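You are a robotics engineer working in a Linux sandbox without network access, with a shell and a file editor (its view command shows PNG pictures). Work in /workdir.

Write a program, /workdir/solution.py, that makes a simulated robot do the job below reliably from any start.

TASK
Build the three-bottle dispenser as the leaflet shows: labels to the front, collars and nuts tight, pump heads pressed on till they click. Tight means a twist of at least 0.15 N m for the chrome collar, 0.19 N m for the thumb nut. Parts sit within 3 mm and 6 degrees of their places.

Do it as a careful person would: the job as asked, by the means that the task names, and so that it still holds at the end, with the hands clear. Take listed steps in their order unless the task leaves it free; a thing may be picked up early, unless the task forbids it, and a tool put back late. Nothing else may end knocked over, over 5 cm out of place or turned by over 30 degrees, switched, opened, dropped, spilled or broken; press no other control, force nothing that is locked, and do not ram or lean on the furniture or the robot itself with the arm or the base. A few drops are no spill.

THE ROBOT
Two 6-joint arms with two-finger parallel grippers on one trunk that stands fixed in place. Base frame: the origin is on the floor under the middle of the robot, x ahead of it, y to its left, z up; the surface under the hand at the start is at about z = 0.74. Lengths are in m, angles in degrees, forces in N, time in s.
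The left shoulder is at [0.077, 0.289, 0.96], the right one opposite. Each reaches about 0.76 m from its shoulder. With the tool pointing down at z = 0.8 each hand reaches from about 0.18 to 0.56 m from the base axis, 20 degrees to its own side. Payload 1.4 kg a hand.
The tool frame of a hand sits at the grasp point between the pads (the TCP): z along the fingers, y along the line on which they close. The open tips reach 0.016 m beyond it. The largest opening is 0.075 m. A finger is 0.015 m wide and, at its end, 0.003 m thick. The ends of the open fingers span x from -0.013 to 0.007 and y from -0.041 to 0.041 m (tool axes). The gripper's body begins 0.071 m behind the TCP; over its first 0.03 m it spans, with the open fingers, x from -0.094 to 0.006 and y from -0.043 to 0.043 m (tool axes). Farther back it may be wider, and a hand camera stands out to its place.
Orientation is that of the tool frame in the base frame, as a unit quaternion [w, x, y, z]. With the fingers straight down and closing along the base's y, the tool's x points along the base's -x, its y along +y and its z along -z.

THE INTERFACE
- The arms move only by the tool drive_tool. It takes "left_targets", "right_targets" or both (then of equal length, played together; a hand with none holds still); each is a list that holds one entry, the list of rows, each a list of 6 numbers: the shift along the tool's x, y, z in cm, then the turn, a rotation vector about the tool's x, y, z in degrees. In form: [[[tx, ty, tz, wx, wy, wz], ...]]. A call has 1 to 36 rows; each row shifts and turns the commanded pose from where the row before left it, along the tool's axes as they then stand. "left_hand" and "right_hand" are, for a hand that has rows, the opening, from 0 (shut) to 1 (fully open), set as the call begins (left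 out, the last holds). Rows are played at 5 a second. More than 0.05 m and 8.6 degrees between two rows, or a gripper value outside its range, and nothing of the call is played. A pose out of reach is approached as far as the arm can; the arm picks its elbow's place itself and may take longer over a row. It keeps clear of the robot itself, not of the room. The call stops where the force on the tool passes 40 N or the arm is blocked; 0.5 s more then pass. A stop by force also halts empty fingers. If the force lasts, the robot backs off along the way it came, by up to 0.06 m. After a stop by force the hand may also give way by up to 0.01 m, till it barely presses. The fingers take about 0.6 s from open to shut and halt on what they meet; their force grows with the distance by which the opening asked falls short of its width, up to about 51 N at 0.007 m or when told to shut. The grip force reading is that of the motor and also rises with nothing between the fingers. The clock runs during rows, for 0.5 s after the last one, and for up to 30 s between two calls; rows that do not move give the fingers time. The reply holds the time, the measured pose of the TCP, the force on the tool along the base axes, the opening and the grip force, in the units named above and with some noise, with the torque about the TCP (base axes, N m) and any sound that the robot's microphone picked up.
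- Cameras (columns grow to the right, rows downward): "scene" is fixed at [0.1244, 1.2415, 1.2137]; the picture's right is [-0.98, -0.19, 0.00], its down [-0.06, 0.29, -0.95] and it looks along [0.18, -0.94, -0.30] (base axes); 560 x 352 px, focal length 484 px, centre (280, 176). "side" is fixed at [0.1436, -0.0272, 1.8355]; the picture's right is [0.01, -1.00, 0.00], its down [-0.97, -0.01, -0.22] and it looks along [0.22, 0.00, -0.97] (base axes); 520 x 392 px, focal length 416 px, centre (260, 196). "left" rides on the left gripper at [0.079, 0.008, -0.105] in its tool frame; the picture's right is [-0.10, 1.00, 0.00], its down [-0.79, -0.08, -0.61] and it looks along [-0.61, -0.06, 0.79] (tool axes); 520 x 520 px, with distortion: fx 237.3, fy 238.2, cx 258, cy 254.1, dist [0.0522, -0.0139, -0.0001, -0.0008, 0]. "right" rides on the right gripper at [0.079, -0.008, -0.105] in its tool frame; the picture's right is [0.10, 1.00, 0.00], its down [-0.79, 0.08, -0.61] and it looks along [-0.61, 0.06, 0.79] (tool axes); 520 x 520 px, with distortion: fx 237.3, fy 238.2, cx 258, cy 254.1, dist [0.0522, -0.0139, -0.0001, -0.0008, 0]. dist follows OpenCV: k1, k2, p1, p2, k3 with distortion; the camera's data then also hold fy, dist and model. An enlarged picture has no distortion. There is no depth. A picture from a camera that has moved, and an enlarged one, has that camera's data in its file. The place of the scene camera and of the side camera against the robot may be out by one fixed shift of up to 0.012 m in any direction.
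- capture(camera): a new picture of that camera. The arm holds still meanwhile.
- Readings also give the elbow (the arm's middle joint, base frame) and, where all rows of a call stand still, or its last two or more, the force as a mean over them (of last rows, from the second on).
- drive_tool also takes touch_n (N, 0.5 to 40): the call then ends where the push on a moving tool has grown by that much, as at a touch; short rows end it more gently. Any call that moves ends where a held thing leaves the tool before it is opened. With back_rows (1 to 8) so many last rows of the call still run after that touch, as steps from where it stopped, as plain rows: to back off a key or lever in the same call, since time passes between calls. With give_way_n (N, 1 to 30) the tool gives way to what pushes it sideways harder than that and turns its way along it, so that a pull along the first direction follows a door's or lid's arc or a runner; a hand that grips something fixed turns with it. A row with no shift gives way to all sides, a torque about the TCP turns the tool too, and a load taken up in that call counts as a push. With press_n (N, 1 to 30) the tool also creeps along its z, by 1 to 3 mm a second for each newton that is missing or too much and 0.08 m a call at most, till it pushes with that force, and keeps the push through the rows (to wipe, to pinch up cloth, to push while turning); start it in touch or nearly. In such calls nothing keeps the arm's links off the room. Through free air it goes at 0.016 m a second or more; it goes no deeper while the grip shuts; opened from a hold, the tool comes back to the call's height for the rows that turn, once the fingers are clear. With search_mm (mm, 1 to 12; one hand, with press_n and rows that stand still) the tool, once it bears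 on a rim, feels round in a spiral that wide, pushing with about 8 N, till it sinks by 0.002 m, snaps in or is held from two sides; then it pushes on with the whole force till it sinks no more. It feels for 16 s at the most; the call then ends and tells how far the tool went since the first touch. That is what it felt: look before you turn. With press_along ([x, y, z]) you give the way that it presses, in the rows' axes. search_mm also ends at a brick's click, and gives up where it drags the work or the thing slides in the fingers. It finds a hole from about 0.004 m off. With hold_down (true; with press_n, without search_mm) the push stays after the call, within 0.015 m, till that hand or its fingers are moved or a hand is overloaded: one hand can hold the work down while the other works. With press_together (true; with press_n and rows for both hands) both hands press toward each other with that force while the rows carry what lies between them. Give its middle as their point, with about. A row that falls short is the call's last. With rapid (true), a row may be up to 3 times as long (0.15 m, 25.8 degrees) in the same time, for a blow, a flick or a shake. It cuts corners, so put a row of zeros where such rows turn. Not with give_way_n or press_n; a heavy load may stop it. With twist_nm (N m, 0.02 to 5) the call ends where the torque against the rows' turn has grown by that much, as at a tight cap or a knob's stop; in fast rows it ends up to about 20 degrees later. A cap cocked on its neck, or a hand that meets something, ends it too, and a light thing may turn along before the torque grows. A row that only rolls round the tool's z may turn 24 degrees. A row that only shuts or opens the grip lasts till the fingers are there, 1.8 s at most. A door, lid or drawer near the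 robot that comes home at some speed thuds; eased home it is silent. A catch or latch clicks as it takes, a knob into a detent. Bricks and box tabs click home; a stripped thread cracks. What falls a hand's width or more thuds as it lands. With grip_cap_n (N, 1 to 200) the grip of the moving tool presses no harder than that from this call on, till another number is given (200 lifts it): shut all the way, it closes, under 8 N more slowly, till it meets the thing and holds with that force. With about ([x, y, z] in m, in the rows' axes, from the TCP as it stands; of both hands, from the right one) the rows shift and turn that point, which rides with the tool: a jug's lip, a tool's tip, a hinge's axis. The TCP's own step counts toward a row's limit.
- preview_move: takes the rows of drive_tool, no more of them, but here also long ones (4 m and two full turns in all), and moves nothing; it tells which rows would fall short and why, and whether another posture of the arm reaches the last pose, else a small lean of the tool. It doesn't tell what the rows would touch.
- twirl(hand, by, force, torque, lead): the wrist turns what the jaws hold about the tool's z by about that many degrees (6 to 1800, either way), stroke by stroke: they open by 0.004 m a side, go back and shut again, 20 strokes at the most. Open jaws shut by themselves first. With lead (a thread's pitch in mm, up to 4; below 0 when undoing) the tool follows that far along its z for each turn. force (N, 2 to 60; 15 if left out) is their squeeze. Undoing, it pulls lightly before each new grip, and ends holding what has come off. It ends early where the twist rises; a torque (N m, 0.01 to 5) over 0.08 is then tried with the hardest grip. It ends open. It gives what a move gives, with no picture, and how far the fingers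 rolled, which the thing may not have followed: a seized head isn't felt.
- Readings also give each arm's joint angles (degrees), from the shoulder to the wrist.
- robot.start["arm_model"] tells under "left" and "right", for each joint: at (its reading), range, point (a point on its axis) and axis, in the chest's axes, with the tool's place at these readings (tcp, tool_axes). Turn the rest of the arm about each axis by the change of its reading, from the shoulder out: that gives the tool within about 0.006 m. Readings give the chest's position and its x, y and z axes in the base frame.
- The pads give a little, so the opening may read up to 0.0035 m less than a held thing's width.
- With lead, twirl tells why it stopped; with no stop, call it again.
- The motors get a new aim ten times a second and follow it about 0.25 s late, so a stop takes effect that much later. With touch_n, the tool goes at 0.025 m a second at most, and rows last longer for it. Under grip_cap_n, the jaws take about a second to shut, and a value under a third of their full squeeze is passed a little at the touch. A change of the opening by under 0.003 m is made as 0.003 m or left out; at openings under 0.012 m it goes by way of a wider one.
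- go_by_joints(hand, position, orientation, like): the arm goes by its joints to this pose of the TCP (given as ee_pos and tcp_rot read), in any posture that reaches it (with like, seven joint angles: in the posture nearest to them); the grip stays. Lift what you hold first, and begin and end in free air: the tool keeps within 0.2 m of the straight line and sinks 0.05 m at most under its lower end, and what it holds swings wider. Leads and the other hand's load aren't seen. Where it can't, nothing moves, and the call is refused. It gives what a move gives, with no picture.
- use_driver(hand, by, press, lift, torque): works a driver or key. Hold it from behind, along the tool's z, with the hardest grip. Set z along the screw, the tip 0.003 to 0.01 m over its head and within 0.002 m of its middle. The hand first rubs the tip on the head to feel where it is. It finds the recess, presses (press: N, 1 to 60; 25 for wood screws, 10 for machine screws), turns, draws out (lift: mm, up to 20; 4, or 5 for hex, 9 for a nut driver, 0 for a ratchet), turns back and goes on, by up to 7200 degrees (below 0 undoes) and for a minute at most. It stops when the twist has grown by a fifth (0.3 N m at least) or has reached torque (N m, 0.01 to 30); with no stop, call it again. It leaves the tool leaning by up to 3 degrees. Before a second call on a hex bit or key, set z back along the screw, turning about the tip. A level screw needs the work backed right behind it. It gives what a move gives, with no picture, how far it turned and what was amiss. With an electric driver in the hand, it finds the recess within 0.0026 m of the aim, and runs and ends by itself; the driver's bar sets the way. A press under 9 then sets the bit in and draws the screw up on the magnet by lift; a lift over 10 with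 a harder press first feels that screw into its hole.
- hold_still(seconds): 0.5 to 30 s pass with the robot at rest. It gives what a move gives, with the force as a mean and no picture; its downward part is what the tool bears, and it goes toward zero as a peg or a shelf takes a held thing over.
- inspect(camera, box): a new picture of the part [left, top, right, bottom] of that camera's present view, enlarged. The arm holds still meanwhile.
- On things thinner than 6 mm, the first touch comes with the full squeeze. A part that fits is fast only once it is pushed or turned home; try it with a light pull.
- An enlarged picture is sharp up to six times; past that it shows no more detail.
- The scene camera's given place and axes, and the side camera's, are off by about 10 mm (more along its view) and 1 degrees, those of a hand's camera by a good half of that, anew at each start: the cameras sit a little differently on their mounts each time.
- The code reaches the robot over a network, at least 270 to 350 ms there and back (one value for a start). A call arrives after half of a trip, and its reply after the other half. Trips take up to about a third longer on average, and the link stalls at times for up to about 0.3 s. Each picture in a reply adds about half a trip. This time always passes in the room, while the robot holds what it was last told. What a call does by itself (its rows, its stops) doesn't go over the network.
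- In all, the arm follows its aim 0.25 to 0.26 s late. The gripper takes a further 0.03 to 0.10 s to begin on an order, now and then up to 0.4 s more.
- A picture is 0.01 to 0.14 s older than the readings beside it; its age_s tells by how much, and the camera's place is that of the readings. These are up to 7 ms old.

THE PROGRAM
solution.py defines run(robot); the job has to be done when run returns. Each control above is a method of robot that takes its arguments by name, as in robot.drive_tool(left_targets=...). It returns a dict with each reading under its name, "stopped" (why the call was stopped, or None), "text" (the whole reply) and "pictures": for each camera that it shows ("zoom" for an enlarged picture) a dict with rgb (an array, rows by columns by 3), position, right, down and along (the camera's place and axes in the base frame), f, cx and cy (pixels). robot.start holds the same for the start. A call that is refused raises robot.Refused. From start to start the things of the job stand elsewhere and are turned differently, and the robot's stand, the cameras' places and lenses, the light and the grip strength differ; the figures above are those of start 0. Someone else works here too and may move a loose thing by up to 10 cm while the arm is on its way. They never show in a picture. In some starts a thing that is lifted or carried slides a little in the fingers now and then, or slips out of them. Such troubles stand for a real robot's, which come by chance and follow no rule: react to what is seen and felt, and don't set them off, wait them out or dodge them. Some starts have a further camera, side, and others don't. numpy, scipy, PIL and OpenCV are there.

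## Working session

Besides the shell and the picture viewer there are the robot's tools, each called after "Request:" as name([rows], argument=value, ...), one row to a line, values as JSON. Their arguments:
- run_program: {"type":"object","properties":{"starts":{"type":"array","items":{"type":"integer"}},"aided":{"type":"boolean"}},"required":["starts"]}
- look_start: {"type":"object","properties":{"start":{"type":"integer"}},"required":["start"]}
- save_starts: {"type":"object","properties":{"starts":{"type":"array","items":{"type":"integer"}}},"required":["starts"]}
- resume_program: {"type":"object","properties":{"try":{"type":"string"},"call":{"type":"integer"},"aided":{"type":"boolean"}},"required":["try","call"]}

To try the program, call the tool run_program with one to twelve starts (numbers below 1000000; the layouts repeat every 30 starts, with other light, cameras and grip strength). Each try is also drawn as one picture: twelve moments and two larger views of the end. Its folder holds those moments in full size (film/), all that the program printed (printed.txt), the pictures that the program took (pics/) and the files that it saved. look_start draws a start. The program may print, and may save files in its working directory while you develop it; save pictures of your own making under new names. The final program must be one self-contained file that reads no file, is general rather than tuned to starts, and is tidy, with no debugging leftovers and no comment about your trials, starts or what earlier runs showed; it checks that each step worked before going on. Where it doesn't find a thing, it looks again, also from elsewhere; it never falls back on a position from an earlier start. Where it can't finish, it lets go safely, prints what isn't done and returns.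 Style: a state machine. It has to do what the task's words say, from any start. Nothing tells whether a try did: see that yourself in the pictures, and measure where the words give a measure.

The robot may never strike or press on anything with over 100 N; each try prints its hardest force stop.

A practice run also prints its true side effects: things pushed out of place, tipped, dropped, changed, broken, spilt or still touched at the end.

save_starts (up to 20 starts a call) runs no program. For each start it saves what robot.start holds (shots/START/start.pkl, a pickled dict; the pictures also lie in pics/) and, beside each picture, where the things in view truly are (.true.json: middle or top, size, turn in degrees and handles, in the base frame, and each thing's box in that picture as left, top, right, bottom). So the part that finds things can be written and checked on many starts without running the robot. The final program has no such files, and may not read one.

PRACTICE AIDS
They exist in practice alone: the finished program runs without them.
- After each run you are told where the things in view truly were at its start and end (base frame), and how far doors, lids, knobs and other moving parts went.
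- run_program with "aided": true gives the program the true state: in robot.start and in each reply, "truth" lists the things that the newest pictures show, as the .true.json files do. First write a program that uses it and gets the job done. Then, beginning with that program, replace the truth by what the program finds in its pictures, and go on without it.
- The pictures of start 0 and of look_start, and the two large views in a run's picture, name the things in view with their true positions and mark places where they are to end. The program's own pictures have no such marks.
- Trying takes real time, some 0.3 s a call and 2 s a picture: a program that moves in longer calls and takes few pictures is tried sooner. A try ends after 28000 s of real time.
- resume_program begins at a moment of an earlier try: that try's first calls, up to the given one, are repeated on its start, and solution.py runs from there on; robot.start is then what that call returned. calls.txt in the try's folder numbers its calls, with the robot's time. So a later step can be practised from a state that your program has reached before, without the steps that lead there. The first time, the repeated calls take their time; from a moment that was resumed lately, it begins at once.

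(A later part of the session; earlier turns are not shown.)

```bash
cd /workdir; cat src/75_bench.py src/50_arm.py; cat dev/ed.py; cat dev/t60.py; cat dev/sum3.py; ls runs | tail -20
```

```text
# ------------------------------------------------------------------ looking and handling

EXAMINED = np.inf       # the merit of a stray part that was seen from close by
SLIDES = ([np.array([x, 0, z, 0, 0, 0]) * MM for x in range(-24, 25, 6) for z in (0, 6)]
          + [np.array([0, 0, 0, 0, turn, 0]) * DEG for turn in (-30, -20, -10, 10, 20, 30)])


class Bench:
    """What is known of the table, and the looks and moves that keep it up to date.

    The stand, where it was first seen, fixes the frame in which everything else is placed.
    """

    def __init__(self, robot):
        self.arms = [Arm(robot, side) for side in SHOULDERS]
        self.arm = self.arms[0]         # the working arm
        self.deck, self.unseen = Thing(DECK, np.eye(4)), Thing(UNSEEN, np.eye(4))
        self.stand = self.easel = None
        self.furniture = [self.deck, self.unseen]
        self.loose, self.built = [], []
        self.load = None                # the part in the working hand
        self.held = None                # its pose in the tool's frame
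        self.width = 0.0                # and its width between the fingers

    def things(self, *left_out):
        return [thing for thing in self.furniture + self.loose + self.built if thing not in left_out]

    def bodies(self, *left_out):
        """What may be in the way of a look."""
        return [(thing.pose, thing.shape.solids)
                for thing in self.things(self.unseen, self.easel, *left_out)]

    def place_easel(self):
        """The leaflet is kept clear of: it stands behind the stand and behind the loose parts."""
        self.easel.pose = self.stand.pose
        while any(self.easel.gap(thing.points()) < 0.015 for thing in self.loose):
            self.easel.pose = self.easel.pose @ pose((5 * MM, 0, 0))

    def park(self, arm):
        outward = np.sign(SHOULDERS[arm.side][1])
        rest = pose((0.3, 0.46 * outward, 0.99), hand_axes(0.5 * outward, 0))
        if distance(arm.tool, rest) > 0.02:
            self.arm = arm
            self.travel(rest, FULL_OPENING)

    def use(self, arm):
        """Makes this the working arm, and takes the other out of its way."""
        self.park(next(other for other in self.arms if other is not arm))
        self.arm = arm

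    def travel(self, goal, opening=None):
        hand = hand_points(self.arm.opening if opening is None else opening)
        load = carry(self.held, self.load.kind.points) if self.load else hand[:0]
        way = route(self.arm, lifted(goal, RISE), hand, load, self.things(self.load))
        self.arm.arrive(goal, way=way, opening=opening)

    def tour(self, target, count, reach=0.3, **options):
        """Takes the open hand to one lookout on the target after another."""
        tools = (lookouts(self.arm, target, self.things(), reach, **options)
                 or lookouts(self.arm, target, self.things(), reach + 0.12, **options))
        for tool in varied(self.arm, tools, count):
            self.travel(tool, FULL_OPENING)
            yield tool

    def look_for_stand(self):
        """Searches the table for the stand. Returns its fit and the colours of its pockets."""
        for x, y in ((0.45, 0), (0.45, 0.15), (0.45, -0.15), (0.33, 0), (0.57, 0)):
            target = np.array([x, y, TABLE])
            for _ in self.tour(target, 3, reach=0.38, pitch=20):
                found = spot_stand(self.arm.look(), target)
                if found:
                    return found
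        raise Trouble('the stand is nowhere to be seen')

    def sight_stand(self):
        """Sets the working arm's calibration right by a look at the stand, if it is in sight."""
        arm, view, stand = self.arm, self.arm.look(), self.stand
        self.follow_load()
        trial = arm.calibration.moved_to(arm.joints)
        slopes, view.pose = trial.slopes(stand.pose[:3, 3]), trial.camera(arm.joints)
        spread = np.linalg.cholesky(slopes @ trial.covariance @ slopes.T)
        fit = Fit(view, STAND, stand.pose, spread, self.bodies(stand))
        if fit.quality < (0.5 if self.built else 0.6) or fit.count < 40:
            return False
        trial.learn(slopes, fit.twist, fit.information)
        arm.calibration = trial
        self.follow_load()
        return True

    def stands_free(self, thing, others):
        """Whether a part can be where it seems: borne by something, and inside of nothing."""
        points = thing.points()
        lowest = points[:, 2].min() - TABLE
        borne = lowest < thing.kind.foot + 7 * MM or any(other.gap(points) < 7 * MM for other in others)
        sunk = sum(other.encloses(thing.points(0.6)).mean() for other in others
                   if other.shape is not RACK or fallen(thing.pose))
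        return borne and sunk < 0.3 and lowest > -15 * MM

    def scan(self, centre, radius):
        view = self.arm.look(centre + circle_points(radius, 0.02))
        return Scan(view, centre, radius + 0.03, 1.5 * MM)

    def look_over(self, centre):
        """Takes note of the parts that stand round a point of the table as they were laid out."""
        scan = self.scan(centre, 0.14)
        found = [thing for kind in KINDS
                 for thing in spot_parts(scan, kind, [as_laid_out(kind)], self.bodies(*self.loose))
                 if self.stands_free(thing, self.things(self.unseen, *self.loose))]
        self.loose = apart(self.loose + found)

    def agreement(self, views, thing, leeway=2):
        """How well a part fits all these pictures."""
        fits = [self.refit(view, thing, leeway, leeway, 2) for view in views]
        return sum(fit.quality * fit.share for fit in fits) / (sum(fit.share for fit in fits) + 0.35)

    def stands_out(self, views, thing, least, margin):
        """Whether it fits at least so well, and by a margin better than it would right beside:
        in clutter, a small part fits nearly anywhere."""
        kind, agreement = thing.kind, self.agreement(views, thing)
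        shifts = circle_points(max(0.55 * np.ptp(kind.points, axis=0).min(), 0.01), 0, count=8)
        return agreement > least and (kind is PLATE or all(
            self.agreement(views, part(kind, pose(shift) @ thing.pose), 1) < agreement - margin
            for shift in shifts))

    def strays(self, scan, kind, ways):
        """What may be parts of a kind, not known yet, at rest in one of these ways."""
        found = spot_parts(scan, kind, [as_laid_out(kind), *ways], self.bodies(), 0.48)
        others = self.things(self.unseen, self.easel)
        return [thing for thing in found if self.stands_free(thing, others)]

    def suspects(self, scan, kind):
        """The likeliest of these: first on the table, then on top of other things."""
        for levels in (LEVELS[:1], LEVELS[1:]):
            ways = [way for level in levels for way in as_dropped(kind, level)]
            yield from apart(self.strays(scan, kind, ways))[:6]

    def likeliest(self, views, guesses):
        """The guess with the most support in these pictures. The best few are fitted to all of
        them in turn, also end for end."""
        def support(guess):
            fits = [self.refit(view, guess, 2, 2, 2) for view in views]
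            return sum(fit.count * (2 - 1 / fit.quality) for fit in fits if fit.quality)

        guesses = sorted(guesses, key=support)[-3:]
        for guess, turn in itertools.product(guesses[:], (np.eye(4), guesses[0].kind.flip)):
            guesses.append(part(guess.kind, guess.pose @ turn, guess.colour))
            for view in views * 2:
                self.measure(view, guesses[-1], 2, 2, 3)
        return max(guesses, key=support)

    def examine(self, stray):
        """Looks at a stray part from close by and from several sides, to see how it lies."""
        kind, centre, views = stray.kind, stray.middle(), []
        self.furniture.append(stray)
        try:
            for _ in self.tour(centre, 3, reach=0.2 if kind is not PLATE else 0.3):
                self.sight_stand()
                views.append(self.arm.look(centre + 1.6 * (stray.corners() - centre)))
        finally:
            self.furniture.remove(stray)
        for view, other in itertools.product(views, self.loose):
            if other.gap(stray.points()) < 0.01:        # it may have bumped into this one
                self.measure(view, other, 4, 1, 6)
        self.make_out(views, stray)

    def make_out(self, views, stray):
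        """Takes note of a stray part if these pictures bear it out, or two of them do so clearly."""
        kind, scans = stray.kind, [Scan(view, stray.middle(), 0.02, 1.5 * MM) for view in views]
        levels = [level for level in LEVELS if level < stray.points()[:, 2].min() - TABLE + 0.02]
        for manner in (as_dropped, as_leaning):
            ways = [way for level in levels for way in manner(kind, level)]
            guesses = [guess for scan in scans for guess in self.strays(scan, kind, ways)]
            stray = self.likeliest(views, [stray, *guesses])
            if self.agreement(views, stray) > 0.74:
                break
        if self.stands_out(views, stray, 0.58, 0.17) or any(
                self.stands_out(pair, stray, 0.72, 0.12) for pair in itertools.combinations(views, 2)):
            stray.merit = EXAMINED
            self.loose.append(stray)

    def refit(self, view, thing, shift, rise, turn=0.0, tilt=0.0):
        """A part's fit in a picture; it may be off by so many millimetres and degrees."""
        if fallen(thing.pose):
            turn = tilt = max(turn, 2)
        elif not thing.kind.keyed:
            turn = 0
        spread = np.array([shift * MM, shift * MM, rise * MM, tilt * DEG, tilt * DEG, turn * DEG])
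        pivot = thing.middle() if fallen(thing.pose) else None
        return Fit(view, thing.shape, thing.pose, spread, self.bodies(thing), pivot)

    def measure(self, view, thing, *leeway):
        """Corrects a part's pose by a picture. Returns whether the part was made out."""
        fit = self.refit(view, thing, *leeway)
        if fit.quality > 0.6:
            thing.pose = fit.pose
        return fit.quality > 0.6

    def follow_load(self):
        if self.load:
            self.load.pose = self.arm.tool @ self.held

    def holding(self):
        return self.load is not None and self.arm.holds(self.width)

    def check_load(self, *also):
        """Makes sure that the part is in the fingers, and measures how it sits there. Returns
        the picture, which also shows the given points."""
        load = self.load
        if not self.holding():
            raise Trouble('the %s is not in the fingers' % load.kind.name)
        self.follow_load()
        view = self.arm.look(np.vstack([load.corners(), *also]))
        self.follow_load()
        tool, others = self.arm.tool, self.bodies(load)
        spread = np.kron(np.eye(2), tool[:3, :3]) * np.r_[
            np.array([1.5, 0.5, 1.5]) * MM, np.array([4 if load.kind is PLATE else 0.7, 3, 1.5]) * DEG]

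        def fit_after(slide):
            guess = tool @ step(slide) @ self.held
            return Fit(view, load.shape, guess, spread, others, carry(tool, PAD))

        fit = fit_after(np.zeros(6))
        if fit.quality < 0.8:
            slid = max(map(fit_after, SLIDES), key=lambda other: other.quality * other.share ** 0.3)
            fit = slid if slid.quality > fit.quality + 0.07 else fit
        if fit.quality > 0.6:
            self.held, load.pose = inverse(tool) @ fit.pose, fit.pose
        return view

    def let_go(self, width):
        """Opens the fingers a little wider than this, and takes the hand straight up."""
        self.load = None
        self.arm.grip(width + 0.01)
        self.arm.move(lifted(self.arm.tool, 0.04), stride=0.01)
# ---------------------------------------------------------------------------------- arms

RUN_UP = np.array([1.1, 0, 0, 0, 1.4, 1.4]) * DEG
RISE = 0.012


class Trouble(Exception):
    """A step did not work as it should."""


def strain(joints):
    """Grows as joints near their limits, and is infinite beyond them."""
    room = np.minimum(joints - JOINT_LOW, JOINT_HIGH - joints)
    return np.exp(-room / (10 * DEG)).sum() if room.min() > 2 * DEG else np.inf


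def within_limits(joints):
    """The nearest posture that the arm can take. Stretched out, it keeps pointing the same way."""
    low, high = JOINT_LOW + 2 * DEG, JOINT_HIGH - 2 * DEG
    return np.clip(joints + max(low[2] - joints[2], 0) * np.array([0, -0.5, 1, -0.5, 0, 0]), low, high)


class Arm:
    """Moves a hand to true poses, making up for the calibration."""

    def __init__(self, robot, side):
        self.robot, self.side = robot, side
        self.read(robot.start)
        self.aim = self.joints      # the posture that was asked for last
        self.troubled = []          # the tool's poses of grasps that went wrong
        self.lens = View(robot.start['pictures'][side])
        self.calibration = Calibration(side, inverse(forward(side, self.joints)) @ self.lens.pose)
        grey = sample(self.lens.rgb, self.lens.project(carry(self.tool, GREY_PATCH))).mean(0) + 1
        self.lens.cast = grey / grey.mean() / HAND_TINT

    def read(self, reply):
        turn = Rotation.from_quat(np.roll(reply[self.side + '_tcp_rot'], -1))
        self.joints = joints_for(self.side, pose(reply[self.side + '_ee_pos'], turn.as_matrix()))
        self.opening = reply[self.side + '_gripper_width']
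        self.torque = np.array(reply[self.side + '_wrist_torque'])
        self.stopped, self.heard = reply.get('stopped'), str(reply.get('heard', ''))

    @property
    def tool(self):
        return self.calibration.tool(self.joints)

    @property
    def azimuth(self):
        return np.arctan2(-self.tool[0, 1], self.tool[1, 1])

    def posture(self, tool):
        return self.calibration.joints(tool)

    def distrust(self, tool):
        """Grows for a pose like those in which this hand had trouble."""
        turns = [np.linalg.norm(rotation_vector(inverse(tool) @ other))
                 for other in self.troubled if distance(tool, other) < 0.03]
        return sum(3 * np.exp(-(turn / (15 * DEG)) ** 2) for turn in turns)

    def follow(self, path, opening=None, rest=2, **options):
        """Plays a list of postures and rests for some rows. Returns whether it was stopped."""
        path, pace = [self.aim, *path], 2.9 if options.get('rapid') else 1
        tools = [forward(self.side, self.aim)]
        for joints in path[1:]:
            tools += line_between(tools[-1], forward(self.side, joints), pace * 0.048, pace * 8.5 * DEG)
        rows = [(twist_of(inverse(last) @ tool) / np.repeat([0.01, DEG], 3)).tolist()
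                for last, tool in zip(tools, tools[1:])] + [[0.0] * 6] * rest
        if opening is not None:
            options[self.side + '_hand'] = float(min(opening / FULL_OPENING, 1))
        for first in range(0, len(rows), 36):
            options[self.side + '_targets'] = [rows[first:first + 36]]
            self.read(self.robot.drive_tool(**options))
            if self.stopped:
                break
        self.aim = self.joints if self.stopped or 'press_n' in options else path[-1]
        return bool(self.stopped)

    def line(self, start, goal, stride):
        tools = line_between(start, goal, stride, 5 * DEG)
        return [within_limits(self.posture(tool)) for tool in tools]

    def move(self, goal, stride=0.012, **options):
        """Goes straight to a pose. Returns whether it was stopped."""
        return self.follow(self.line(self.calibration.tool(self.aim), goal, stride), **options)

    def arrive(self, goal, rise=RISE, way=None, opening=None):
        """Comes down to a pose from above, always by the same run-up of the joints, so that their
        friction and play come out the same each time. way leads to the top of the descent."""
        top = lifted(goal, rise)
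        if way is None:
            way = self.line(self.calibration.tool(self.aim), top, 0.015)
        path = way[:-1] + [way[-1] - RUN_UP / 2] + [way[-1] - RUN_UP] * 2 + [way[-1]]
        if self.follow(path + self.line(top, goal, 0.008), opening):
            raise Trouble('the %s hand did not arrive (%s)' % (self.side, self.stopped))
        self.aim = self.joints

    def nudge(self, goal):
        """Corrects the pose by a small step, which adds to those before it until the joints give."""
        self.aim = self.joints
        self.move(goal, rest=3)

    def press(self, force, seconds, path=(), **options):
        """Pushes straight down, also along a path."""
        lower = forward(self.side, self.posture(lifted(self.tool, -0.03)))
        way = carry(inverse(forward(self.side, self.joints)), lower[:3, 3])
        self.follow(path, rest=int(5 * seconds), press_n=force,
                    press_along=(way / np.linalg.norm(way)).tolist(), **options)

    def grip(self, opening, force=200):
        self.follow([], opening, rest=5 if opening == 0 else 2, grip_cap_n=force)

    def holds(self, width):
        return abs(self.opening - width) < 4 * MM

    def window(self, points):
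        """The square of the camera's picture that holds these points."""
        self.lens.pose = self.calibration.camera(self.joints)
        pixels, size = self.lens.project(points), self.lens.size.min()
        half = np.clip(np.ptp(pixels, axis=0).max() * 0.56 + 10, size / 12, size / 2 - 1)
        middle = np.clip((pixels.min(0) + pixels.max(0)) / 2, half, size - half)
        return np.r_[middle - half, middle + half].astype(int).tolist()

    def look(self, points=None, window=None):
        """A picture from the hand's camera: all of it, or enlarged on the points or the window."""
        if points is None and window is None:
            view = View(self.robot.capture(camera=self.side)['pictures'][self.side])
        else:
            reply = self.robot.inspect(camera=self.side, box=window or self.window(points))
            view = View(reply['pictures']['zoom'])
        self.joints = joints_for(self.side, view.pose @ inverse(self.calibration.mount))
        view.pose, view.cast = self.calibration.camera(self.joints), self.lens.cast
        view.hand = hand_solids(self.tool, self.opening)
        return view


def edit(f,*pairs):
    f='/workdir/src/'+[x for x in __import__('os').listdir('/workdir/src') if x.startswith(str(f))][0]
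    s=open(f).read()
    for a,b in zip(pairs[::2],pairs[1::2]):
        assert s.count(a)==1,(s.count(a),a)
        s=s.replace(a,b)
    open(f,'w').write(s)
exec(open('/workdir/dev/t22.py').read().split("if __name__")[0])
for run in sys.argv[1:]:
  for n in [n for n in states(run,'choose') if (j:=load_state(run,n).open_jobs()) and j[0].kind is PLATE][:2]:
    b=load_state(run,n);j=b.open_jobs()[0];t=[t for t in b.loose if t.kind is PLATE][0];seat=b.seat(j)
    print(run,n,'pick',np.array([picking_effort(a,t,h,b.things()).min() for a in b.arms[:1] for h in PLATE.holds]),'place',np.array([placing_effort(a,PLATE,seat,b.things(t)).min() for a in b.arms]),'plans',np.sort([p.cost for p in plans_to_seat(b.arms,[t],seat,b.stand,b.things())])[:3])
import sys,re
for run in sys.argv[1:]:
    L=open('/workdir/runs/%s/dev.log'%run).read().split('\n');st='';out=[];T=[];snaps=[]
    for l in L:
        if l.startswith('== '):
            st=l.split()[1];at=l.split()[2]
            if st=='tighten':T.append([l.split()[5][0]])
            if st=='click':snaps.append('')
        elif l.startswith('!!') and 'calls' not in l: out.append(at+l[2:110])
        elif l.startswith(' #') and st=='tighten': T[-1].append('%.0f'%(100*float(re.search(r'T \[(.*?)\]',l)[1].split(',')[2])))
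        elif l.startswith(' #') and st=='click': snaps[-1]+='S' if 'snap' in l else '.'
        if 'heard' in l and st!='click': out.append(at+' '+st+' '+re.search(r"'heard': ([^,}]*)",l)[1])
    print(run,'; '.join(out));print('   ',' | '.join(' '.join(t) for t in T),snaps)
029_start0
029_start13
029_start4
029_start7
030_start18
030_start19
030_start35
030_start41
031_start31
031_start38
031_start42
031_start46
032_start60
032_start62
032_start63
032_start66
032_start67
032_start69
032_start70
032_start74
```

```bash
cd /workdir; cat dev/t22.py | head -40; grep -n "screw\|tighten" runs/032_start66/dev.log | head -3; awk '/== .*(screw|tighten|unhand)/{p=1} /== .*(release|recover)/{if(p)print; p=0} p' runs/032_start66/dev.log | cut -c1-190 | sed -n '1,12p'; grep -n "#51[0-9]\|#50[5-9]\|#52[0-1]" runs/032_start66/dev.log | cut -c1-220
```

```text
exec(open('/workdir/dev/lib.py').read())
import time
src=open('/workdir/dev/hook.py').read()
def load_state(run,n):
    st=pickle.load(open('/workdir/runs/%s/s/start.pkl'%run,'rb'))
    class Un(pickle.Unpickler):
        def persistent_load(s,i):
            if i=='robot':return None
            k,v=i.split(':')
            if k=='view':return View(st[v]) if v else None
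            if k=='hold':K=globals()[v.split('.')[0]];return (K.holds+PINCHES[K])[int(v.split('.')[1])]
            if k=='shape':return globals()[v] if v.isupper() else globals()[v.upper()].shape
            return globals()[v]
    return Un(open('/workdir/runs/%s/s/%04d.pkl'%(run,n),'rb')).load()
def states(run,name):
    return [int(l.split()[2][1:]) for l in open('/workdir/runs/%s/dev.log'%run) if l.startswith('== '+name+' ')]
if __name__=='__main__':
  for run in sys.argv[1:]:
    for n in states(run,'bring')[:15]:
        b=load_state(run,n)
        if b.state!='bring': continue
        b.follow_load();t0=time.time();arm=b.arm
        down=max(0,b.load.pose[2,3]-b.plan.origin[2,3]-b.load.kind.draw);arm.aim=arm.posture(lifted(arm.tool,-down))
        try: p=route(arm,lifted(b.aim(b.plan.drop+.006),RISE),hand_points(arm.opening),carry(b.held,b.load.kind.points),b.things(b.load))
        except Trouble as e: print(run,n,b.load.kind.name,e);continue
        P=np.array([(arm.calibration.tool(j)@b.held)[:3,3] for j in p])
        print(n,b.load.kind.name,'%.1fs'%(time.time()-t0),' '.join('%d'%z for z in (P[:,2]-TABLE)/MM),'gap %.0f'%(min(t.gap(carry(arm.calibration.tool(j),np.vstack([hand_points(arm.opening),carry(b.held,b.load.kind.points)]))) for j in p for t in b.things(b.load))/MM))
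1585:== screw @348 1174s real1651 collar 62
1589:== screw @351 1186s real1666 collar 62
1593:== screw @354 1200s real1687 collar 62
== unhand @348 1174s real1651 collar 62
== screw @348 1174s real1651 collar 62
 #349 1180s r n18 [-2.7  7.2  2.7] grip=32 twist=0.2 open=0 F [-2.3 -3.   2.5] T [-0.13, -0.02, 0.05] w31.2 f36   
 #350 1186s r n27 [  3.6 -12.1  -2.3] open=0.581 F [-0.4  0.9 -0.2] T [0.01, 0.01, 0.02] w44.0 f0   
  v351 collar q0.86 n80 sh0.84 d [ 1.6 -2.6 -0.4  0.   0.   0. ] at [  2.3  60.3 100. ] tilt0.0 yaw30.1 vs truth [-15.5   3.8  -0. ] yaw 0 (tilt 0)
== screw @351 1186s real1666 collar 62
 #352 1194s r n29 [-5.1 11.5  3.1] grip=32 twist=0.2 open=0 F [-2.1 -3.5 -0.3] T [-0.04, 0.0, 0.06] w31.2 f29   
 #353 1200s r n27 [  2.  -14.6  -3.6] open=0.581 F [-2.8 -2.7 -0.6] T [0.01, -0.03, 0.0] w43.2 f0   
  v354 collar q0.89 n81 sh0.82 d [ 1.2 -3.1 -1.2  0.   0.   0. ] at [ 1.8 59.8 98.8] tilt0.0 yaw30.1 vs truth [-15.9   4.3  -0.2] yaw 0 (tilt 0)
== screw @354 1200s real1687 collar 62
 #355 1208s r n28 [-5.4  8.9  5.7] grip=32 twist=0.2 open=0 F [-1.9 -3.9  3.5] T [-0.14, -0.01, 0.04] w31.2 f28   
 #356 1215s r n27 [  1.6 -16.4  -3.4] open=0.581 F [-3.  -2.8 -0.2] T [-0.01, -0.03, -0.03] w43.2 f0   
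1806: #506 1654s r n29 [-4.5  5.1  4.5] grip=32 twist=0.2 open=0 F [-1.4 -0.8  0.8] T [0.0, -0.02, 0.63] w31.2 f31   
1807: #507 1660s r n27 [ 4.4 -9.6 -5.5] open=0.581 F [ 0.   0.3 -0.1] T [0.02, 0.02, -0.04] w44.0 f0   
1810: #509 1668s r n29 [-4.2  5.1  5.7] grip=32 twist=0.2 open=0 F [ 2.3 -0.5  5. ] T [0.04, 0.06, 0.62] w30.8 f28   
1811: #510 1674s r n27 [ 4.5 -9.3 -5.3] open=0.581 F [1.1 1.3 0.1] T [0.0, 0.01, -0.02] w43.6 f0   
1814: #512 1682s r n29 [-4.3  5.4  5. ] grip=32 twist=0.2 open=0 F [ 1.3 -0.7  3.9] T [0.05, -0.03, 0.71] w30.8 f28   
1815: #513 1689s r n27 [ 5.1 -9.2 -5.1] open=0.581 F [2.2 1.7 0.3] T [0.02, -0.06, -0.02] w43.2 f0   
1818: #515 1696s r n29 [-3.6  5.6  5.5] grip=32 twist=0.2 open=0 F [ 1.7 -0.2  3.3] T [0.0, 0.02, 0.67] w30.8 f28   
1819: #516 1703s r n27 [ 5.7 -9.6 -4.8] open=0.581 F [ 1.8  1.9 -0.5] T [0.0, -0.01, -0.01] w43.6 f0   
1822: #518 1711s r n29 [-3.2  5.3  4.3] grip=32 twist=0.2 open=0 F [-0.8 -1.3  0.3] T [0.04, -0.05, 0.61] w30.4 f28   
1823: #519 1717s r n27 [ 6.1 -9.9 -5.4] open=0.581 F [0.6 1.4 0.1] T [0.0, 0.03, -0.01] w43.6 f0   
1826: #521 1726s r n29 [-2.6  5.   4.9] grip=32 twist=0.2 open=0 F [-1.2  0.8  3.9] T [-0.12, -0.15, 0.02] w4.0 f29 in row 29: the held thing left the tool  
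```

```bash
cd /workdir; python3 dev/t60.py 032_start62 032_start60 032_start63 032_start66 032_start67 032_start69 032_start70 032_start74 2>&1 | tail -20; grep -n "PLATE = " -A14 src/60_world.py; grep -n "class Hold" -A40 src/60_world.py; grep -n "PINCHES" -B1 -A6 src/60_world.py
```

```text
032_start62 520 pick [ inf 0.97 1.19] place [8.   9.98] plans [21.63 21.89   inf]
032_start62 537 pick [1.39 1.37 1.36] place [8.   9.98] plans [11.92 22.42 22.49]
032_start60 480 pick [0.42 0.3  0.32] place [5.18 5.59] plans [6.   7.51 7.53]
032_start63 427 pick [0.6  0.48 0.48] place [5.4  5.44] plans [6.19 7.99 7.99]
032_start66 544 pick [0.46 0.32 0.32] place [5.33 5.2 ] plans [5.93 7.47 7.48]
032_start67 376 pick [1.08 0.44 0.44] place [6.11 6.64] plans [7.29 8.73 8.74]
032_start67 410 pick [1.7  1.93 1.92] place [6.12 6.64] plans [ 9.68  9.92 10.23]
032_start69 385 pick [0.46 0.39 0.41] place [5.12 6.49] plans [6.22 7.92 7.97]
032_start70 376 pick [2.17 0.61 0.58] place [7.01 6.56] plans [ 9.28 10.88 10.91]
032_start74 355 pick [0.7  0.45 0.47] place [5.23 7.39] plans [6.57 8.37 8.4 ]
98:PLATE = Kind('plate', plate_shape(), pale, range(-90, 90, 3),
99-             [Hold(50, -4, (90, 270), 0, (0, 0), SLIGHT, (-11, -9, -7, -4, 0, 4, 7, 9, 11), 12)]
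100-             + [Hold(26, -5, (0, 180), 0, (0, y), SLIGHT, askew=12) for y in (-31, 31)],
101-             [(0, 0)], draw=20, seat=92, drop=42, foot=12)
102-NUT = Kind('nut', nut_shape(), vivid, [0], [Hold(25.8, 4)], [(90, 0), (180, 0)],
103-           draw=16, seat=96, drop=15, slack=7.3)
104-HEAD = Kind('head', head_shape(), dark, range(0, 360, 10),
105-            [Hold(26, 8, (0, 180), 30), Hold(44.9, 5, (90, 270), 15, (-9.5, 0))],
106-            [(90, 107), (90, -107), (180, 0)], draw=16, seat=124, drop=14, slack=7)
107-KINDS = (BOTTLE, PUMP, COLLAR, PLATE, NUT, HEAD)
108-SCREWED = {COLLAR: 3.2, NUT: 6.1}       # with the turns that they take
109-
110-# For a part that fell into a cramped place: tighter holds, and shut fingers set on top of it.
111-ENDWISE = dict(pitches=[0], rolls=(-90, 90))
112-PINCHES = {kind: [hold.snug() for hold in kind.holds + more] for kind, more in {
11:class Hold:
12-    """A way to grip a part, in millimetres and degrees.
13-
14-    width: between the fingers; floor: the lowest that they may reach on the part; off: how far
15-    their middle is from its axis; sides: the azimuths that the hand may have, give or take;
16-    pitches and rolls: how it may lean. All these count from the part's own axes. askew: how far
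17-    from level the fingers may close; spare: how much wider they are open as they come down.
18-    """
19-
20-    def __init__(self, width, floor, sides=(0,), give=180, off=(0, 0), pitches=PITCHES, rolls=(0,),
21-                 askew=18, spare=14):
22-        self.width, self.opening = width * MM, (width + spare) * MM
23-        self.spot, self.askew = np.r_[off, floor] * MM, askew * DEG
24-        self.sides = np.abs(wrap(AZIMUTHS[:, None] - np.array(sides) * DEG)).min(1) < (give + 1) * DEG
25-        self.leans = np.array(list(itertools.product(pitches, rolls))) * DEG
26-        self.tools = np.array([[self.tool(azimuth, *lean) for azimuth in AZIMUTHS]
27-                               for lean in self.leans])
28-        self.hand = hand_points(self.opening)
29-
30-    def snug(self):
31-        """The same hold with the fingers opened less, for a cramped place."""
32-        hold = copy.copy(self)
33-        hold.opening = self.width + 0.007
34-        hold.hand = hand_points(hold.opening)
35-        return hold
36-
37-    def tool(self, azimuth, pitch, roll=0.0):
38-        """The tool's pose in the part's frame."""
39-        axes = hand_axes(azimuth, pitch, roll)
40-        height = (6 * abs(np.cos(pitch)) + 7 * abs(np.sin(pitch))) * MM
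41-        return pose(self.spot + UP * height - axes @ PAD, axes)
42-
43-
44-class Kind:
45-    """How a kind of part is found and handled, in millimetres and degrees.
46-
47-    tone: the test of its colour; yaws: the turns in which it looks different; holds: the usual
48-    one, then others for a part that fell over; falls: how it may come to lie (see resting);
49-    foot: its height over the table as it is laid out; draw: how far it is lifted to come free;
50-    seat: its height on the stand; slack: how much higher it rests before it is screwed or pressed
51-    home; drop: how far over its seat it is clear of everything.
111-ENDWISE = dict(pitches=[0], rolls=(-90, 90))
112:PINCHES = {kind: [hold.snug() for hold in kind.holds + more] for kind, more in {
113-    BOTTLE: [], PUMP: [], PLATE: [], COLLAR: [Hold(15, 1.5, **ENDWISE)], NUT: [Hold(14, 1, **ENDWISE)],
114-    HEAD: [Hold(21, 4.5, **ENDWISE), Hold(6.3, 10.2, off=(-25, 0), **ENDWISE),
115-           Hold(7.7, 9.5, (0, 180), 0, (-25, 0))]}.items()}
116-FINGERTIPS = Hold(0, 0, pitches=range(-15, 46, 15), rolls=range(-30, 31, 15), askew=45, spare=0)
117-
118-
```

```bash
cd /workdir; sed -n '1770,1806p' runs/032_start66/dev.log | grep -v "^  v" | cut -c1-170; echo ....; sed -n '1597,1625p' runs/032_start66/dev.log | cut -c1-170; echo; n=$(grep -n "!! *screw" runs/032_start63/dev.log | head -1 | cut -d: -f1); sed -n "$((n-45)),$((n))p" runs/032_start63/dev.log | cut -c1-170
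```

```text
 #477 1544s r n3 [-0.1  0.2  0. ]  F [-1.1 -1.2 -2. ] T [-0.01, -0.03, 0.04] w30.8 f58   
 #478 1546s r n3 [-0.1  0.2  0. ]  F [ 0.7 -0.3 -1.6] T [-0.03, -0.05, 0.05] w30.8 f58   
 #479 1547s r n3 [-0.1  0.2  0. ]  F [-0.5 -0.4 -1.8] T [0.0, -0.02, 0.04] w30.8 f58   
 #480 1549s r n3 [-0.1  0.2  0. ]  F [-0.7 -1.3 -2.4] T [-0.01, -0.05, 0.05] w30.8 f58   
 #481 1550s r n3 [-0.1  0.3  0. ]  F [-1.  -1.3 -2.1] T [-0.04, -0.06, 0.08] w30.8 f58   
 #482 1552s r n3 [-0.1  0.3  0. ]  F [ 0.1 -0.5 -1.6] T [-0.02, -0.06, 0.05] w30.8 f58   
 #483 1553s r n3 [-0.1  0.3  0. ]  F [-0.5 -1.  -1.6] T [0.0, -0.08, 0.03] w30.8 f59   
 #484 1554s r n3 [-0.1  0.3  0. ]  F [ 0.3  0.1 -1.8] T [-0.05, -0.05, 0.05] w30.8 f58   
 #485 1556s r n3 [-0.1  0.3  0. ]  F [-1.2 -1.4 -2.4] T [-0.05, -0.03, 0.01] w30.8 f58   
 #486 1560s r n13 [ 2.1 -3.4 -1.3] open=0.581 F [0.7 0.6 0.5] T [0.02, -0.02, -0.02] w44.0 f0   
== screw @487 1560s real2207 collar -62
 #488 1568s r n29 [-5.4  6.4  4.3] grip=32 twist=0.2 open=0 F [1.9 1.  2.8] T [-0.08, 0.08, 0.05] w30.4 f28   
 #489 1574s r n27 [ 3.7 -9.2 -4.1] open=0.581 F [ 1.4  1.4 -0.1] T [-0.01, -0.02, 0.01] w43.6 f0   
== screw @490 1574s real2233 collar -62
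 #491 1582s r n29 [-5.2  5.5  5.3] grip=32 twist=0.2 open=0 F [0.9 0.9 4.7] T [-0.01, 0.06, 0.06] w30.4 f29   
 #492 1589s r n27 [ 3.7 -9.3 -3.7] open=0.581 F [1.3 0.6 0.1] T [0.01, -0.02, 0.04] w43.6 f0   
== screw @493 1589s real2254 collar -62
 #494 1597s r n29 [-5.3  5.4  4.8] grip=32 twist=0.2 open=0 F [ 1.5 -0.4  4.9] T [0.06, 0.0, 0.03] w30.4 f28   
 #495 1603s r n27 [ 3.9 -9.1 -4.4] open=0.581 F [ 1.2  1.7 -0.5] T [0.02, 0.04, 0.0] w43.6 f0   
== screw @496 1603s real2280 collar -62
 #497 1611s r n29 [-4.9  5.7  5.5] grip=32 twist=0.2 open=0 F [1.7 0.4 5.2] T [-0.05, -0.04, 0.06] w30.8 f28   
 #498 1617s r n27 [ 3.9 -9.2 -4.7] open=0.581 F [ 0.7  0.4 -1. ] T [-0.01, -0.01, 0.03] w43.6 f0   
== screw @499 1617s real2304 collar -62
 #500 1625s r n29 [-4.9  5.5  5.7] grip=32 twist=0.2 open=0 F [ 0.8 -0.9  6.4] T [0.02, 0.02, -0.01] w31.2 f29   
 #501 1632s r n27 [ 4.4 -9.6 -4.9] open=0.581 F [ 1.3  0.6 -0.2] T [0.01, -0.05, 0.0] w44.0 f0   
== screw @502 1632s real2326 collar -62
 #503 1640s r n29 [-4.3  5.2  6.3] grip=32 twist=0.2 open=0 F [ 1.3 -0.5  3.9] T [0.04, -0.05, 0.56] w31.2 f31   
 #504 1646s r n27 [ 4.3 -9.7 -4.8] open=0.581 F [ 1.7  0.6 -0.5] T [-0.03, 0.03, -0.05] w44.0 f0   
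== screw @505 1646s real2350 collar -62
 #506 1654s r n29 [-4.5  5.1  4.5] grip=32 twist=0.2 open=0 F [-1.4 -0.8  0.8] T [0.0, -0.02, 0.63] w31.2 f31   
....
== screw @357 1215s real1708 collar 62
 #358 1222s r n29 [-5.8  7.1  5. ] grip=32 twist=0.2 open=0 F [-2.9 -2.7  5.2] T [-0.12, 0.04, 0.03] w31.2 f28   
 #359 1229s r n27 [  2.8 -17.1  -3.5] open=0.581 F [-2.3 -2.3 -0.9] T [-0.06, -0.05, -0.01] w43.2 f0   
  v360 collar q0.83 n75 sh0.81 d [ 1.9 -2.7 -1.5  0.   0.   0. ] at [ 2.6 60.2 96.8] tilt0.0 yaw30.1 vs truth [-15.2   3.7  -0.2] yaw 0 (tilt 0)
== screw @360 1229s real1728 collar 62
 #361 1236s r n28 [-4.5  6.5  5.5] grip=32 twist=0.2 open=0 F [-2.2 -2.7  4.4] T [-0.15, 0.02, 0.04] w31.2 f28   
 #362 1243s r n27 [  4.3 -17.5  -3.8] open=0.581 F [-2.  -2.4 -0.7] T [-0.01, 0.0, 0.01] w43.2 f0   
  v363 collar q0.89 n79 sh0.80 d [ 1.1 -2.2 -0.9  0.   0.   0. ] at [ 1.8 60.8 95.9] tilt0.0 yaw30.1 vs truth [-17.    4.2  -0.1] yaw 0 (tilt 0)
== screw @363 1243s real1749 collar 62
 #364 1251s r n28 [-3.3  6.2  4.3] grip=32 twist=0.2 open=0 F [-2.8 -2.5  2.5] T [-0.13, 0.01, 0.03] w31.2 f28   
 #365 1257s r n27 [  4.7 -17.6  -4.2] open=0.581 F [-2.  -3.1  0.3] T [-0.01, -0.02, -0.01] w43.2 f0   
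  v366 collar q0.88 n79 sh0.81 d [ 2.1 -2.7 -0.9  0.   0.   0. ] at [ 2.8 60.2 95. ] tilt0.0 yaw30.1 vs truth [-16.    3.7   0. ] yaw 0 (tilt 0)
== screw @366 1257s real1771 collar 62
 #367 1266s r n29 [-2.6  6.2  4.4] grip=32 twist=0.2 open=0 F [ 0.5 -0.2  0.8] T [-0.01, 0.01, 0.01] w0.0 f0 in row 29: the held thing left the tool  
!! screw: the fingers came off the collar
== recover @367 1266s real1789 collar 62
 #368 1268s r n2 [0. 0. 0.] grip=200 open=0.555 F [1.  0.6 0.6] T [0.01, 0.01, 0.02] w41.6 f0   
 #369 1270s r n6 [-13.    2.1 -37.3]  F [-0.6 -0.8 -0.6] T [-0.01, -0.05, -0.02] w41.6 f0   
== check_stand @369 1270s real1794 collar 62
 #370 1277s r n32 [-268.  -482.2  -25.5] open=1 F [ 0.9 -0.7  0.1] T [0.02, -0.02, 0.03] w74.4 f0   
 #371 1283s l n23 [ -57.7 -322.5   45.6] open=1 F [ 0.1 -0.1  0.8] T [0.05, 0.02, 0.02] w74.8 f0   
  v372 STAND q0.71 n286 sh0.86 d [-0.  -0.1  0.1 -0.  -0.  -0.1] at [-0.  -0.1  0.1] tilt0.0 yaw-0.0 
  v373 collar q0.91 n78 sh0.77 d [ 0.1 -0.2 -4.7 -0.5  0.2  0. ] at [ 0.1 61.8 96.3] tilt0.6 yaw0.1 vs truth [-18.7   7.2   1.3] yaw 0 (tilt 0)
== search @373 1283s real1804 collar 62
== choose @373 1283s real1804 collar 62
== approach @373 1283s real1806 collar 62 left pitch/roll [8. 0.] az-90 seat cost1.9
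 #374 1291s l n18 [-8.9 -5.6 84.7] open=0.608 F [-0.4  0.1  0.5] T [0.01, -0.03, 0.02] w46.0 f0   
  v375 collar q0.90 n73 sh0.74 d [ 0.6  0.6 -1.   0.   0.   0. ] at [ 0.7 62.4 95.3] tilt0.0 yaw0.1 vs truth [-18.1   7.9   0.3] yaw 0 (tilt 0)
== grip @375 1291s real1810 collar 62

 #544 1756s l n16 [2.8 2.6 6.8] grip=32 twist=0.2 open=0 F [-1.6  0.7  4.6] T [0.12, 0.12, 0.06] w25.0 f31   
 #545 1760s l n14 [-1.6 -3.2 -8. ] open=0.504 F [ 1.4 -0.6 -0.2] T [-0.03, -0.01, 0.0] w38.0 f0   
  v546 nut q0.95 n77 sh1.00 d [-0.3  0.2 -0.2  0.   0.   0. ] at [ -0.3 116.2  98.8] tilt0.0 yaw-15.3 vs truth [  1.8 -23.4   0.8] yaw 0 (tilt 0)
== screw @546 1760s real2615 nut 116
 #547 1765s l n16 [3.2 2.7 7.8] grip=32 twist=0.2 open=0 F [-2.1  1.2  6.8] T [-0.02, 0.01, 0.01] w24.4 f30   
 #548 1769s l n14 [-1.2 -3.3 -8.2] open=0.504 F [ 1.  -0.4 -1.1] T [0.02, 0.02, -0.02] w37.4 f0   
  v549 nut q0.93 n75 sh1.00 d [-0.1 -0.3 -0.4  0.   0.   0. ] at [ -0.1 115.7  98.4] tilt0.0 yaw-15.3 vs truth [  1.9 -23.9   0.4] yaw 0 (tilt 0)
== screw @549 1769s real2629 nut 116
 #550 1774s l n16 [3.  2.3 8. ] grip=32 twist=0.2 open=0 F [-1.3  0.9  4.8] T [0.12, 0.15, 0.03] w23.4 f31   
 #551 1778s l n14 [-1.  -2.9 -8.2] open=0.504 F [ 2.4 -0.3  0. ] T [0.0, 0.02, -0.03] w37.4 f0   
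  v552 nut q0.93 n75 sh1.00 d [-0.2  0.3 -0.3  0.   0.   0. ] at [ -0.2 116.3  98.2] tilt0.0 yaw-15.3 vs truth [  1.8 -23.3   0.2] yaw 0 (tilt 0)
== screw @552 1778s real2644 nut 116
 #553 1783s l n16 [3.3 2.1 7.8] grip=32 twist=0.2 open=0 F [-2.3  1.7  6.5] T [-0.1, -0.01, 0.08] w23.9 f28   
 #554 1787s l n14 [-0.6 -2.9 -8.3] open=0.504 F [ 1.9 -1.3  0.2] T [0.02, 0.04, 0.02] w37.4 f0   
  v555 nut q0.95 n77 sh1.00 d [-0.3  0.4 -0.3  0.   0.   0. ] at [ -0.3 116.4  97.8] tilt0.0 yaw-15.3 vs truth [  1.7 -23.3  -0.2] yaw 0 (tilt 0)
== screw @555 1787s real2660 nut 116
 #556 1793s l n16 [3.3 1.6 7.9] grip=32 twist=0.2 open=0 F [-1.1  1.1  8.1] T [0.04, 0.11, 0.05] w24.4 f29   
 #557 1797s l n14 [-0.8 -2.8 -8.3] open=0.504 F [ 1.5 -0.3  0. ] T [-0.01, 0.01, -0.03] w37.4 f0   
  v558 nut q0.93 n75 sh1.00 d [-0.  -0.1 -0.5  0.   0.   0. ] at [ -0.  115.9  97.3] tilt0.0 yaw-15.3 vs truth [  2.  -23.8   0.3] yaw 0 (tilt 0)
== screw @558 1797s real2676 nut 116
 #559 1802s l n16 [3.4 1.8 8. ] grip=32 twist=0.2 open=0 F [-1.2  0.5  7. ] T [0.04, 0.1, 0.01] w25.0 f30   
 #560 1806s l n14 [-0.7 -2.8 -8.3] open=0.504 F [ 2.3 -0.9 -0.5] T [-0.02, 0.01, -0.04] w38.0 f0   
  v561 nut q0.94 n76 sh1.00 d [-0.3 -0.1 -0.1  0.   0.   0. ] at [ -0.3 115.9  97.2] tilt0.0 yaw-15.3 vs truth [  1.7 -23.7   0.2] yaw 0 (tilt 0)
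== screw @561 1806s real2691 nut 116
 #562 1811s l n16 [3.3 1.8 7.6] grip=32 twist=0.2 open=0 F [-0.2  0.8  3.5] T [0.15, 0.18, 0.03] w23.4 f30   
 #563 1815s l n14 [-0.8 -3.  -8.3] open=0.504 F [ 1.3  0.3 -0.5] T [0.02, 0.03, -0.01] w37.4 f0   
  v564 nut q0.94 n76 sh1.00 d [ 0.3  0.8 -0.3  0.   0.   0. ] at [  0.3 116.8  96.9] tilt0.0 yaw-15.3 vs truth [  2.4 -22.8  -0.1] yaw 0 (tilt 0)
== screw @564 1815s real2708 nut 116
 #565 1820s l n16 [3.2 1.8 7.8] grip=32 twist=0.2 open=0 F [-1.1  1.1  5.1] T [0.18, 0.17, 0.02] w23.4 f30   
 #566 1824s l n14 [-0.5 -2.7 -8.3] open=0.504 F [ 1.8 -0.3 -0.6] T [0.05, 0.01, -0.03] w37.4 f0   
  v567 nut q0.95 n77 sh1.00 d [-0.1 -0.2 -0.2  0.   0.   0. ] at [ -0.1 115.8  96.7] tilt0.0 yaw-15.3 vs truth [  1.9 -23.8  -0.3] yaw 0 (tilt 0)
== screw @567 1824s real2726 nut 116
 #568 1829s l n16 [3.4 1.5 7.7] grip=32 twist=0.2 open=0 F [-2.3  1.9  3.5] T [0.04, 0.05, 0.04] w24.2 f28   
 #569 1833s l n14 [-0.5 -2.6 -8.3] open=0.504 F [ 0.7  0.1 -0.3] T [0.04, 0.03, -0.05] w38.2 f0   
  v570 nut q0.94 n76 sh1.00 d [ 0.   0.  -0.3  0.   0.   0. ] at [  0.  116.   96.5] tilt0.0 yaw-15.3 vs truth [  2.1 -23.6   0.5] yaw 0 (tilt 0)
== screw @570 1833s real2743 nut 116
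 #571 1838s l n16 [3.5 1.5 7.7] grip=32 twist=0.2 open=0 F [-0.4  1.1  3.3] T [0.09, 0.16, 0.07] w25.0 f30   
 #572 1842s l n14 [-0.4 -2.5 -8.3] open=0.504 F [ 1.2 -1.   0. ] T [0.01, -0.01, -0.05] w38.0 f0   
  v573 nut q0.94 n76 sh1.00 d [-0.2  0.2 -0.3  0.   0.   0. ] at [ -0.2 116.2  96.1] tilt0.0 yaw-15.3 vs truth [  1.8 -23.4   0.1] yaw 0 (tilt 0)
== screw @573 1842s real2761 nut 116
 #574 1847s l n16 [3.6 1.4 7.7] grip=32 twist=0.2 open=0 F [-2.1  1.6  4.4] T [-0.02, -0.03, 0.04] w24.2 f29   
 #575 1851s l n14 [-0.2 -2.4 -8.4] open=0.504 F [ 2.8 -0.7 -1. ] T [0.0, 0.04, -0.05] w38.0 f0   
  v576 nut q0.94 n76 sh1.00 d [-0.6  0.   0.1  0.   0.   0. ] at [ -0.6 116.   96.2] tilt0.0 yaw-15.3 vs truth [  1.5 -23.6   0.2] yaw 0 (tilt 0)
== screw @576 1851s real2780 nut 116
 #577 1858s l n16 [3.5 1.2 7.4] grip=32 twist=0.2 open=0 F [0.4 0.1 2.6] T [0.04, -0.03, 0.06] w0.0 f40 in row 16: the held thing left the tool  
!! screw: the fingers came off the nut
```

```bash
cd /workdir; sed -n '1625,1650p' runs/032_start66/dev.log | cut -c1-190; cat runs/03[02]_*/dev.log runs/028*/dev.log | grep "twist=0.2" | grep "in row" | sed -E 's/.* (n[0-9]+) .*T \[[^,]*,[^,]*, ([^]]*)\].*in row ([0-9]+): (.{12}).*/\3 \1 \2 \4/' | sort -n | awk '{printf "%s/%s T%s %s; ", $1,$2,$3,substr($5,1,1)}'; echo; echo nonstop high; cat runs/03[02]_*/dev.log runs/028*/dev.log | grep "twist=0.2" | grep -v "in row" | sed -E 's/.*T \[[^,]*,[^,]*, ([^]]*)\].*/\1/' | sort -n | uniq -c | awk '{printf "%s:%s ", $2,$1}'
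```

```text
== grip @375 1291s real1810 collar 62
 #376 1294s l n11 [ 5.2  3.4 26.7]  F [-0.4 -0.1  0.6] T [0.04, 0.0, -0.01] w46.0 f0   
  v377 collar q0.88 n72 sh0.75 d [-0.7 -0.7 -0.2  0.   0.   0. ] at [-0.1 61.7 95.1] tilt0.0 yaw0.1 vs truth [-18.8   7.1   0.1] yaw 0 (tilt 0)
 #378 1298s l n11 [-0.6 -1.8  1. ]  F [-0.4  0.   0.6] T [-0.01, -0.01, 0.03] w46.0 f0   
 #379 1300s l n5 [0. 0. 0.] grip=200 open=0 F [-0.3  0.   3.4] T [0.01, 0.08, 0.02] w30.8 f58   
== insert @379 1300s real1818 collar 62
 #380 1303s l n10 [0. 0. 0.] press=4 F [ 0.3 -0.3  5.2] T [0.01, 0.12, 0.03] w30.8 f57   
  v381 collar q0.93 n55 sh0.54 d [-0.1  0.4  0.3 -0.5 -0.3 -0.1] at [ 0.  62.7 94.8] tilt0.4 yaw-0.0 vs truth [-17.8   7.1  -0.2] yaw 0 (tilt 0)
== unhand @381 1303s real1826 collar 62
== screw @381 1303s real1826 collar 62
 #382 1306s l n13 [0.  1.9 1.2] grip=32 twist=0.2 open=0 F [ 1.6 -0.4  0.3] T [0.03, 0.03, -0.02] w30.8 f32 in row 8: the torque grew by the amount asked  
 #383 1310s l n17 [-0.3 -4.7 -2. ] open=0.581 F [ 0.2 -1.   0.4] T [-0.02, 0.01, -0.03] w43.6 f0   
  v384 collar q0.93 n83 sh0.81 d [0.3 0.2 1.6 0.  0.  0. ] at [ 0.3 62.2 96.4] tilt0.0 yaw0.1 vs truth [-17.4   6.6   1.4] yaw 0 (tilt 0)
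== tighten @384 1310s real1836 collar 62
 #385 1313s l n5 [0. 0. 0.] grip=200 open=0 F [-0.2 -0.3 -0.1] T [-0.06, -0.02, -0.05] w31.2 f58   
 #386 1314s l n3 [-0.2  0.2 -1.6]  F [ 0.2 -1.1 -0.3] T [-0.05, 0.05, 0.05] w30.8 f58   
 #387 1316s l n3 [-0.1  0.2  0. ]  F [ 0.7 -1.6  0. ] T [-0.1, 0.01, 0.68] w30.8 f58   
== release @387 1316s real1845 collar 62
 #388 1317s l n2 [0. 0. 0.] grip=200 open=0.555 F [ 1.7 -1.1 -0.7] T [-0.02, 0.02, 0.01] w42.0 f0   
 #389 1320s l n6 [ -1.    0.1 -38.7]  F [ 0.4 -0.2 -0.6] T [-0.06, 0.03, 0.0] w42.0 f0   
== verify @389 1320s real1849 collar 62
  v390 STAND q0.77 n285 sh0.83 d [ 0.5 -1.   0.8 -0.  -0.2 -0.1] at [ 0.5 -1.   0.8] tilt0.2 yaw-0.1 
  v391 collar q0.94 n85 sh0.83 d [-0.4  0.1  0.7 -0.1 -0.   0. ] at [-0.4 62.1 95.9] tilt0.1 yaw0.1 vs truth [-18.2   6.5   0.9] yaw 0 (tilt 0)
== choose @391 1320s real1850 collar 62
== approach @391 1320s real1854 collar 0 right pitch/roll [8. 0.] az60 seat cost2.6
 #392 1330s l n25 [-41.5 375.1 -98. ] open=1 F [0.7 0.3 0.4] T [0.04, 0.01, 0.08] w74.8 f0   
7/n17 T-0.1 t; 8/n13 T-0.02 t; 8/n15 T-0.03 t; 8/n15 T-0.04 t; 8/n15 T0.05 t; 8/n16 T-0.13 t; 8/n17 T-0.03 t; 9/n14 T-0.05 t; 9/n17 T-0.01 t; 9/n17 T-0.08 t; 9/n17 T-0.42 t; 10/n15 T-0.15 t; 10/n17 T-0.27 t; 10/n18 T0.01 t; 10/n20 T-0.07 t; 10/n21 T-0.03 t; 10/n23 T-0.32 t; 10/n26 T-0.45 t; 11/n14 T-0.31 t; 11/n20 T-0.25 t; 11/n26 T-0.39 t; 12/n13 T-0.02 t; 12/n19 T-0.43 t; 13/n15 T-0.2 t; 13/n18 T-0.11 t; 13/n25 T-0.29 t; 13/n29 T-0.15 t; 13/n29 T-0.22 t; 14/n21 T-0.16 t; 14/n25 T-0.37 t; 15/n15 T-0.12 t; 15/n15 T-0.24 t; 15/n15 T-0.3 t; 15/n15 T-0.33 t; 15/n17 T-0.32 t; 15/n21 T-0.2 t; 15/n25 T-0.13 t; 15/n25 T-0.2 t; 15/n29 T-0.05 t; 15/n30 T-0.04 t; 16/n16 T0.06 h; 16/n17 T-0.34 t; 17/n17 T-0.06 t; 17/n18 T-0.24 t; 17/n20 T-0.1 t; 17/n20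 T-0.21 t; 17/n20 T-0.33 t; 17/n21 T-0.25 t; 17/n22 T-0.16 t; 17/n22 T-0.31 t; 17/n25 T-0.18 t; 18/n18 T-0.02 t; 18/n18 T-0.03 t; 18/n20 T-0.15 t; 18/n20 T-0.23 t; 18/n21 T-0.33 t; 18/n22 T-0.13 t; 18/n22 T-0.23 t; 18/n25 T-0.34 t; 18/n28 T-0.05 t; 18/n28 T-0.05 t; 19/n19 T-0.2 t; 19/n19 T-0.32 t; 19/n19 T-0.38 t; 19/n22 T-0.05 t; 19/n22 T-0.25 t; 19/n24 T-0.24 t; 19/n27 T0.02 h; 19/n28 T-0.14 t; 19/n28 T-0.36 t; 20/n20 T-0.18 t; 20/n20 T-0.34 t; 20/n24 T-0.15 t; 20/n26 T-0.16 t; 22/n24 T-0.32 t; 23/n25 T-0.29 t; 23/n27 T-0.13 t; 23/n27 T-0.14 t; 23/n27 T-0.23 t; 23/n27 T-0.25 t; 24/n27 T-0.23 t; 25/n27 T-0.13 t; 26/n26 T-0.11 t; 29/n29 T0.01 h; 29/n29 T0.02 h; 
nonstop high
-0.02:1 -0.01:9 0.0:33 0.01:80 0.02:126 0.03:150 0.04:198 0.05:203 0.06:109 0.07:80 0.08:29 0.09:13 0.1:6 0.12:1 0.14:2 0.15:1 0.17:1 0.18:1 0.19:1 0.22:1 0.25:1 0.3:1 0.4:1 0.43:1 0.56:1 0.61:1 0.62:1 0.63:1 0.67:1 0.71:1 
```

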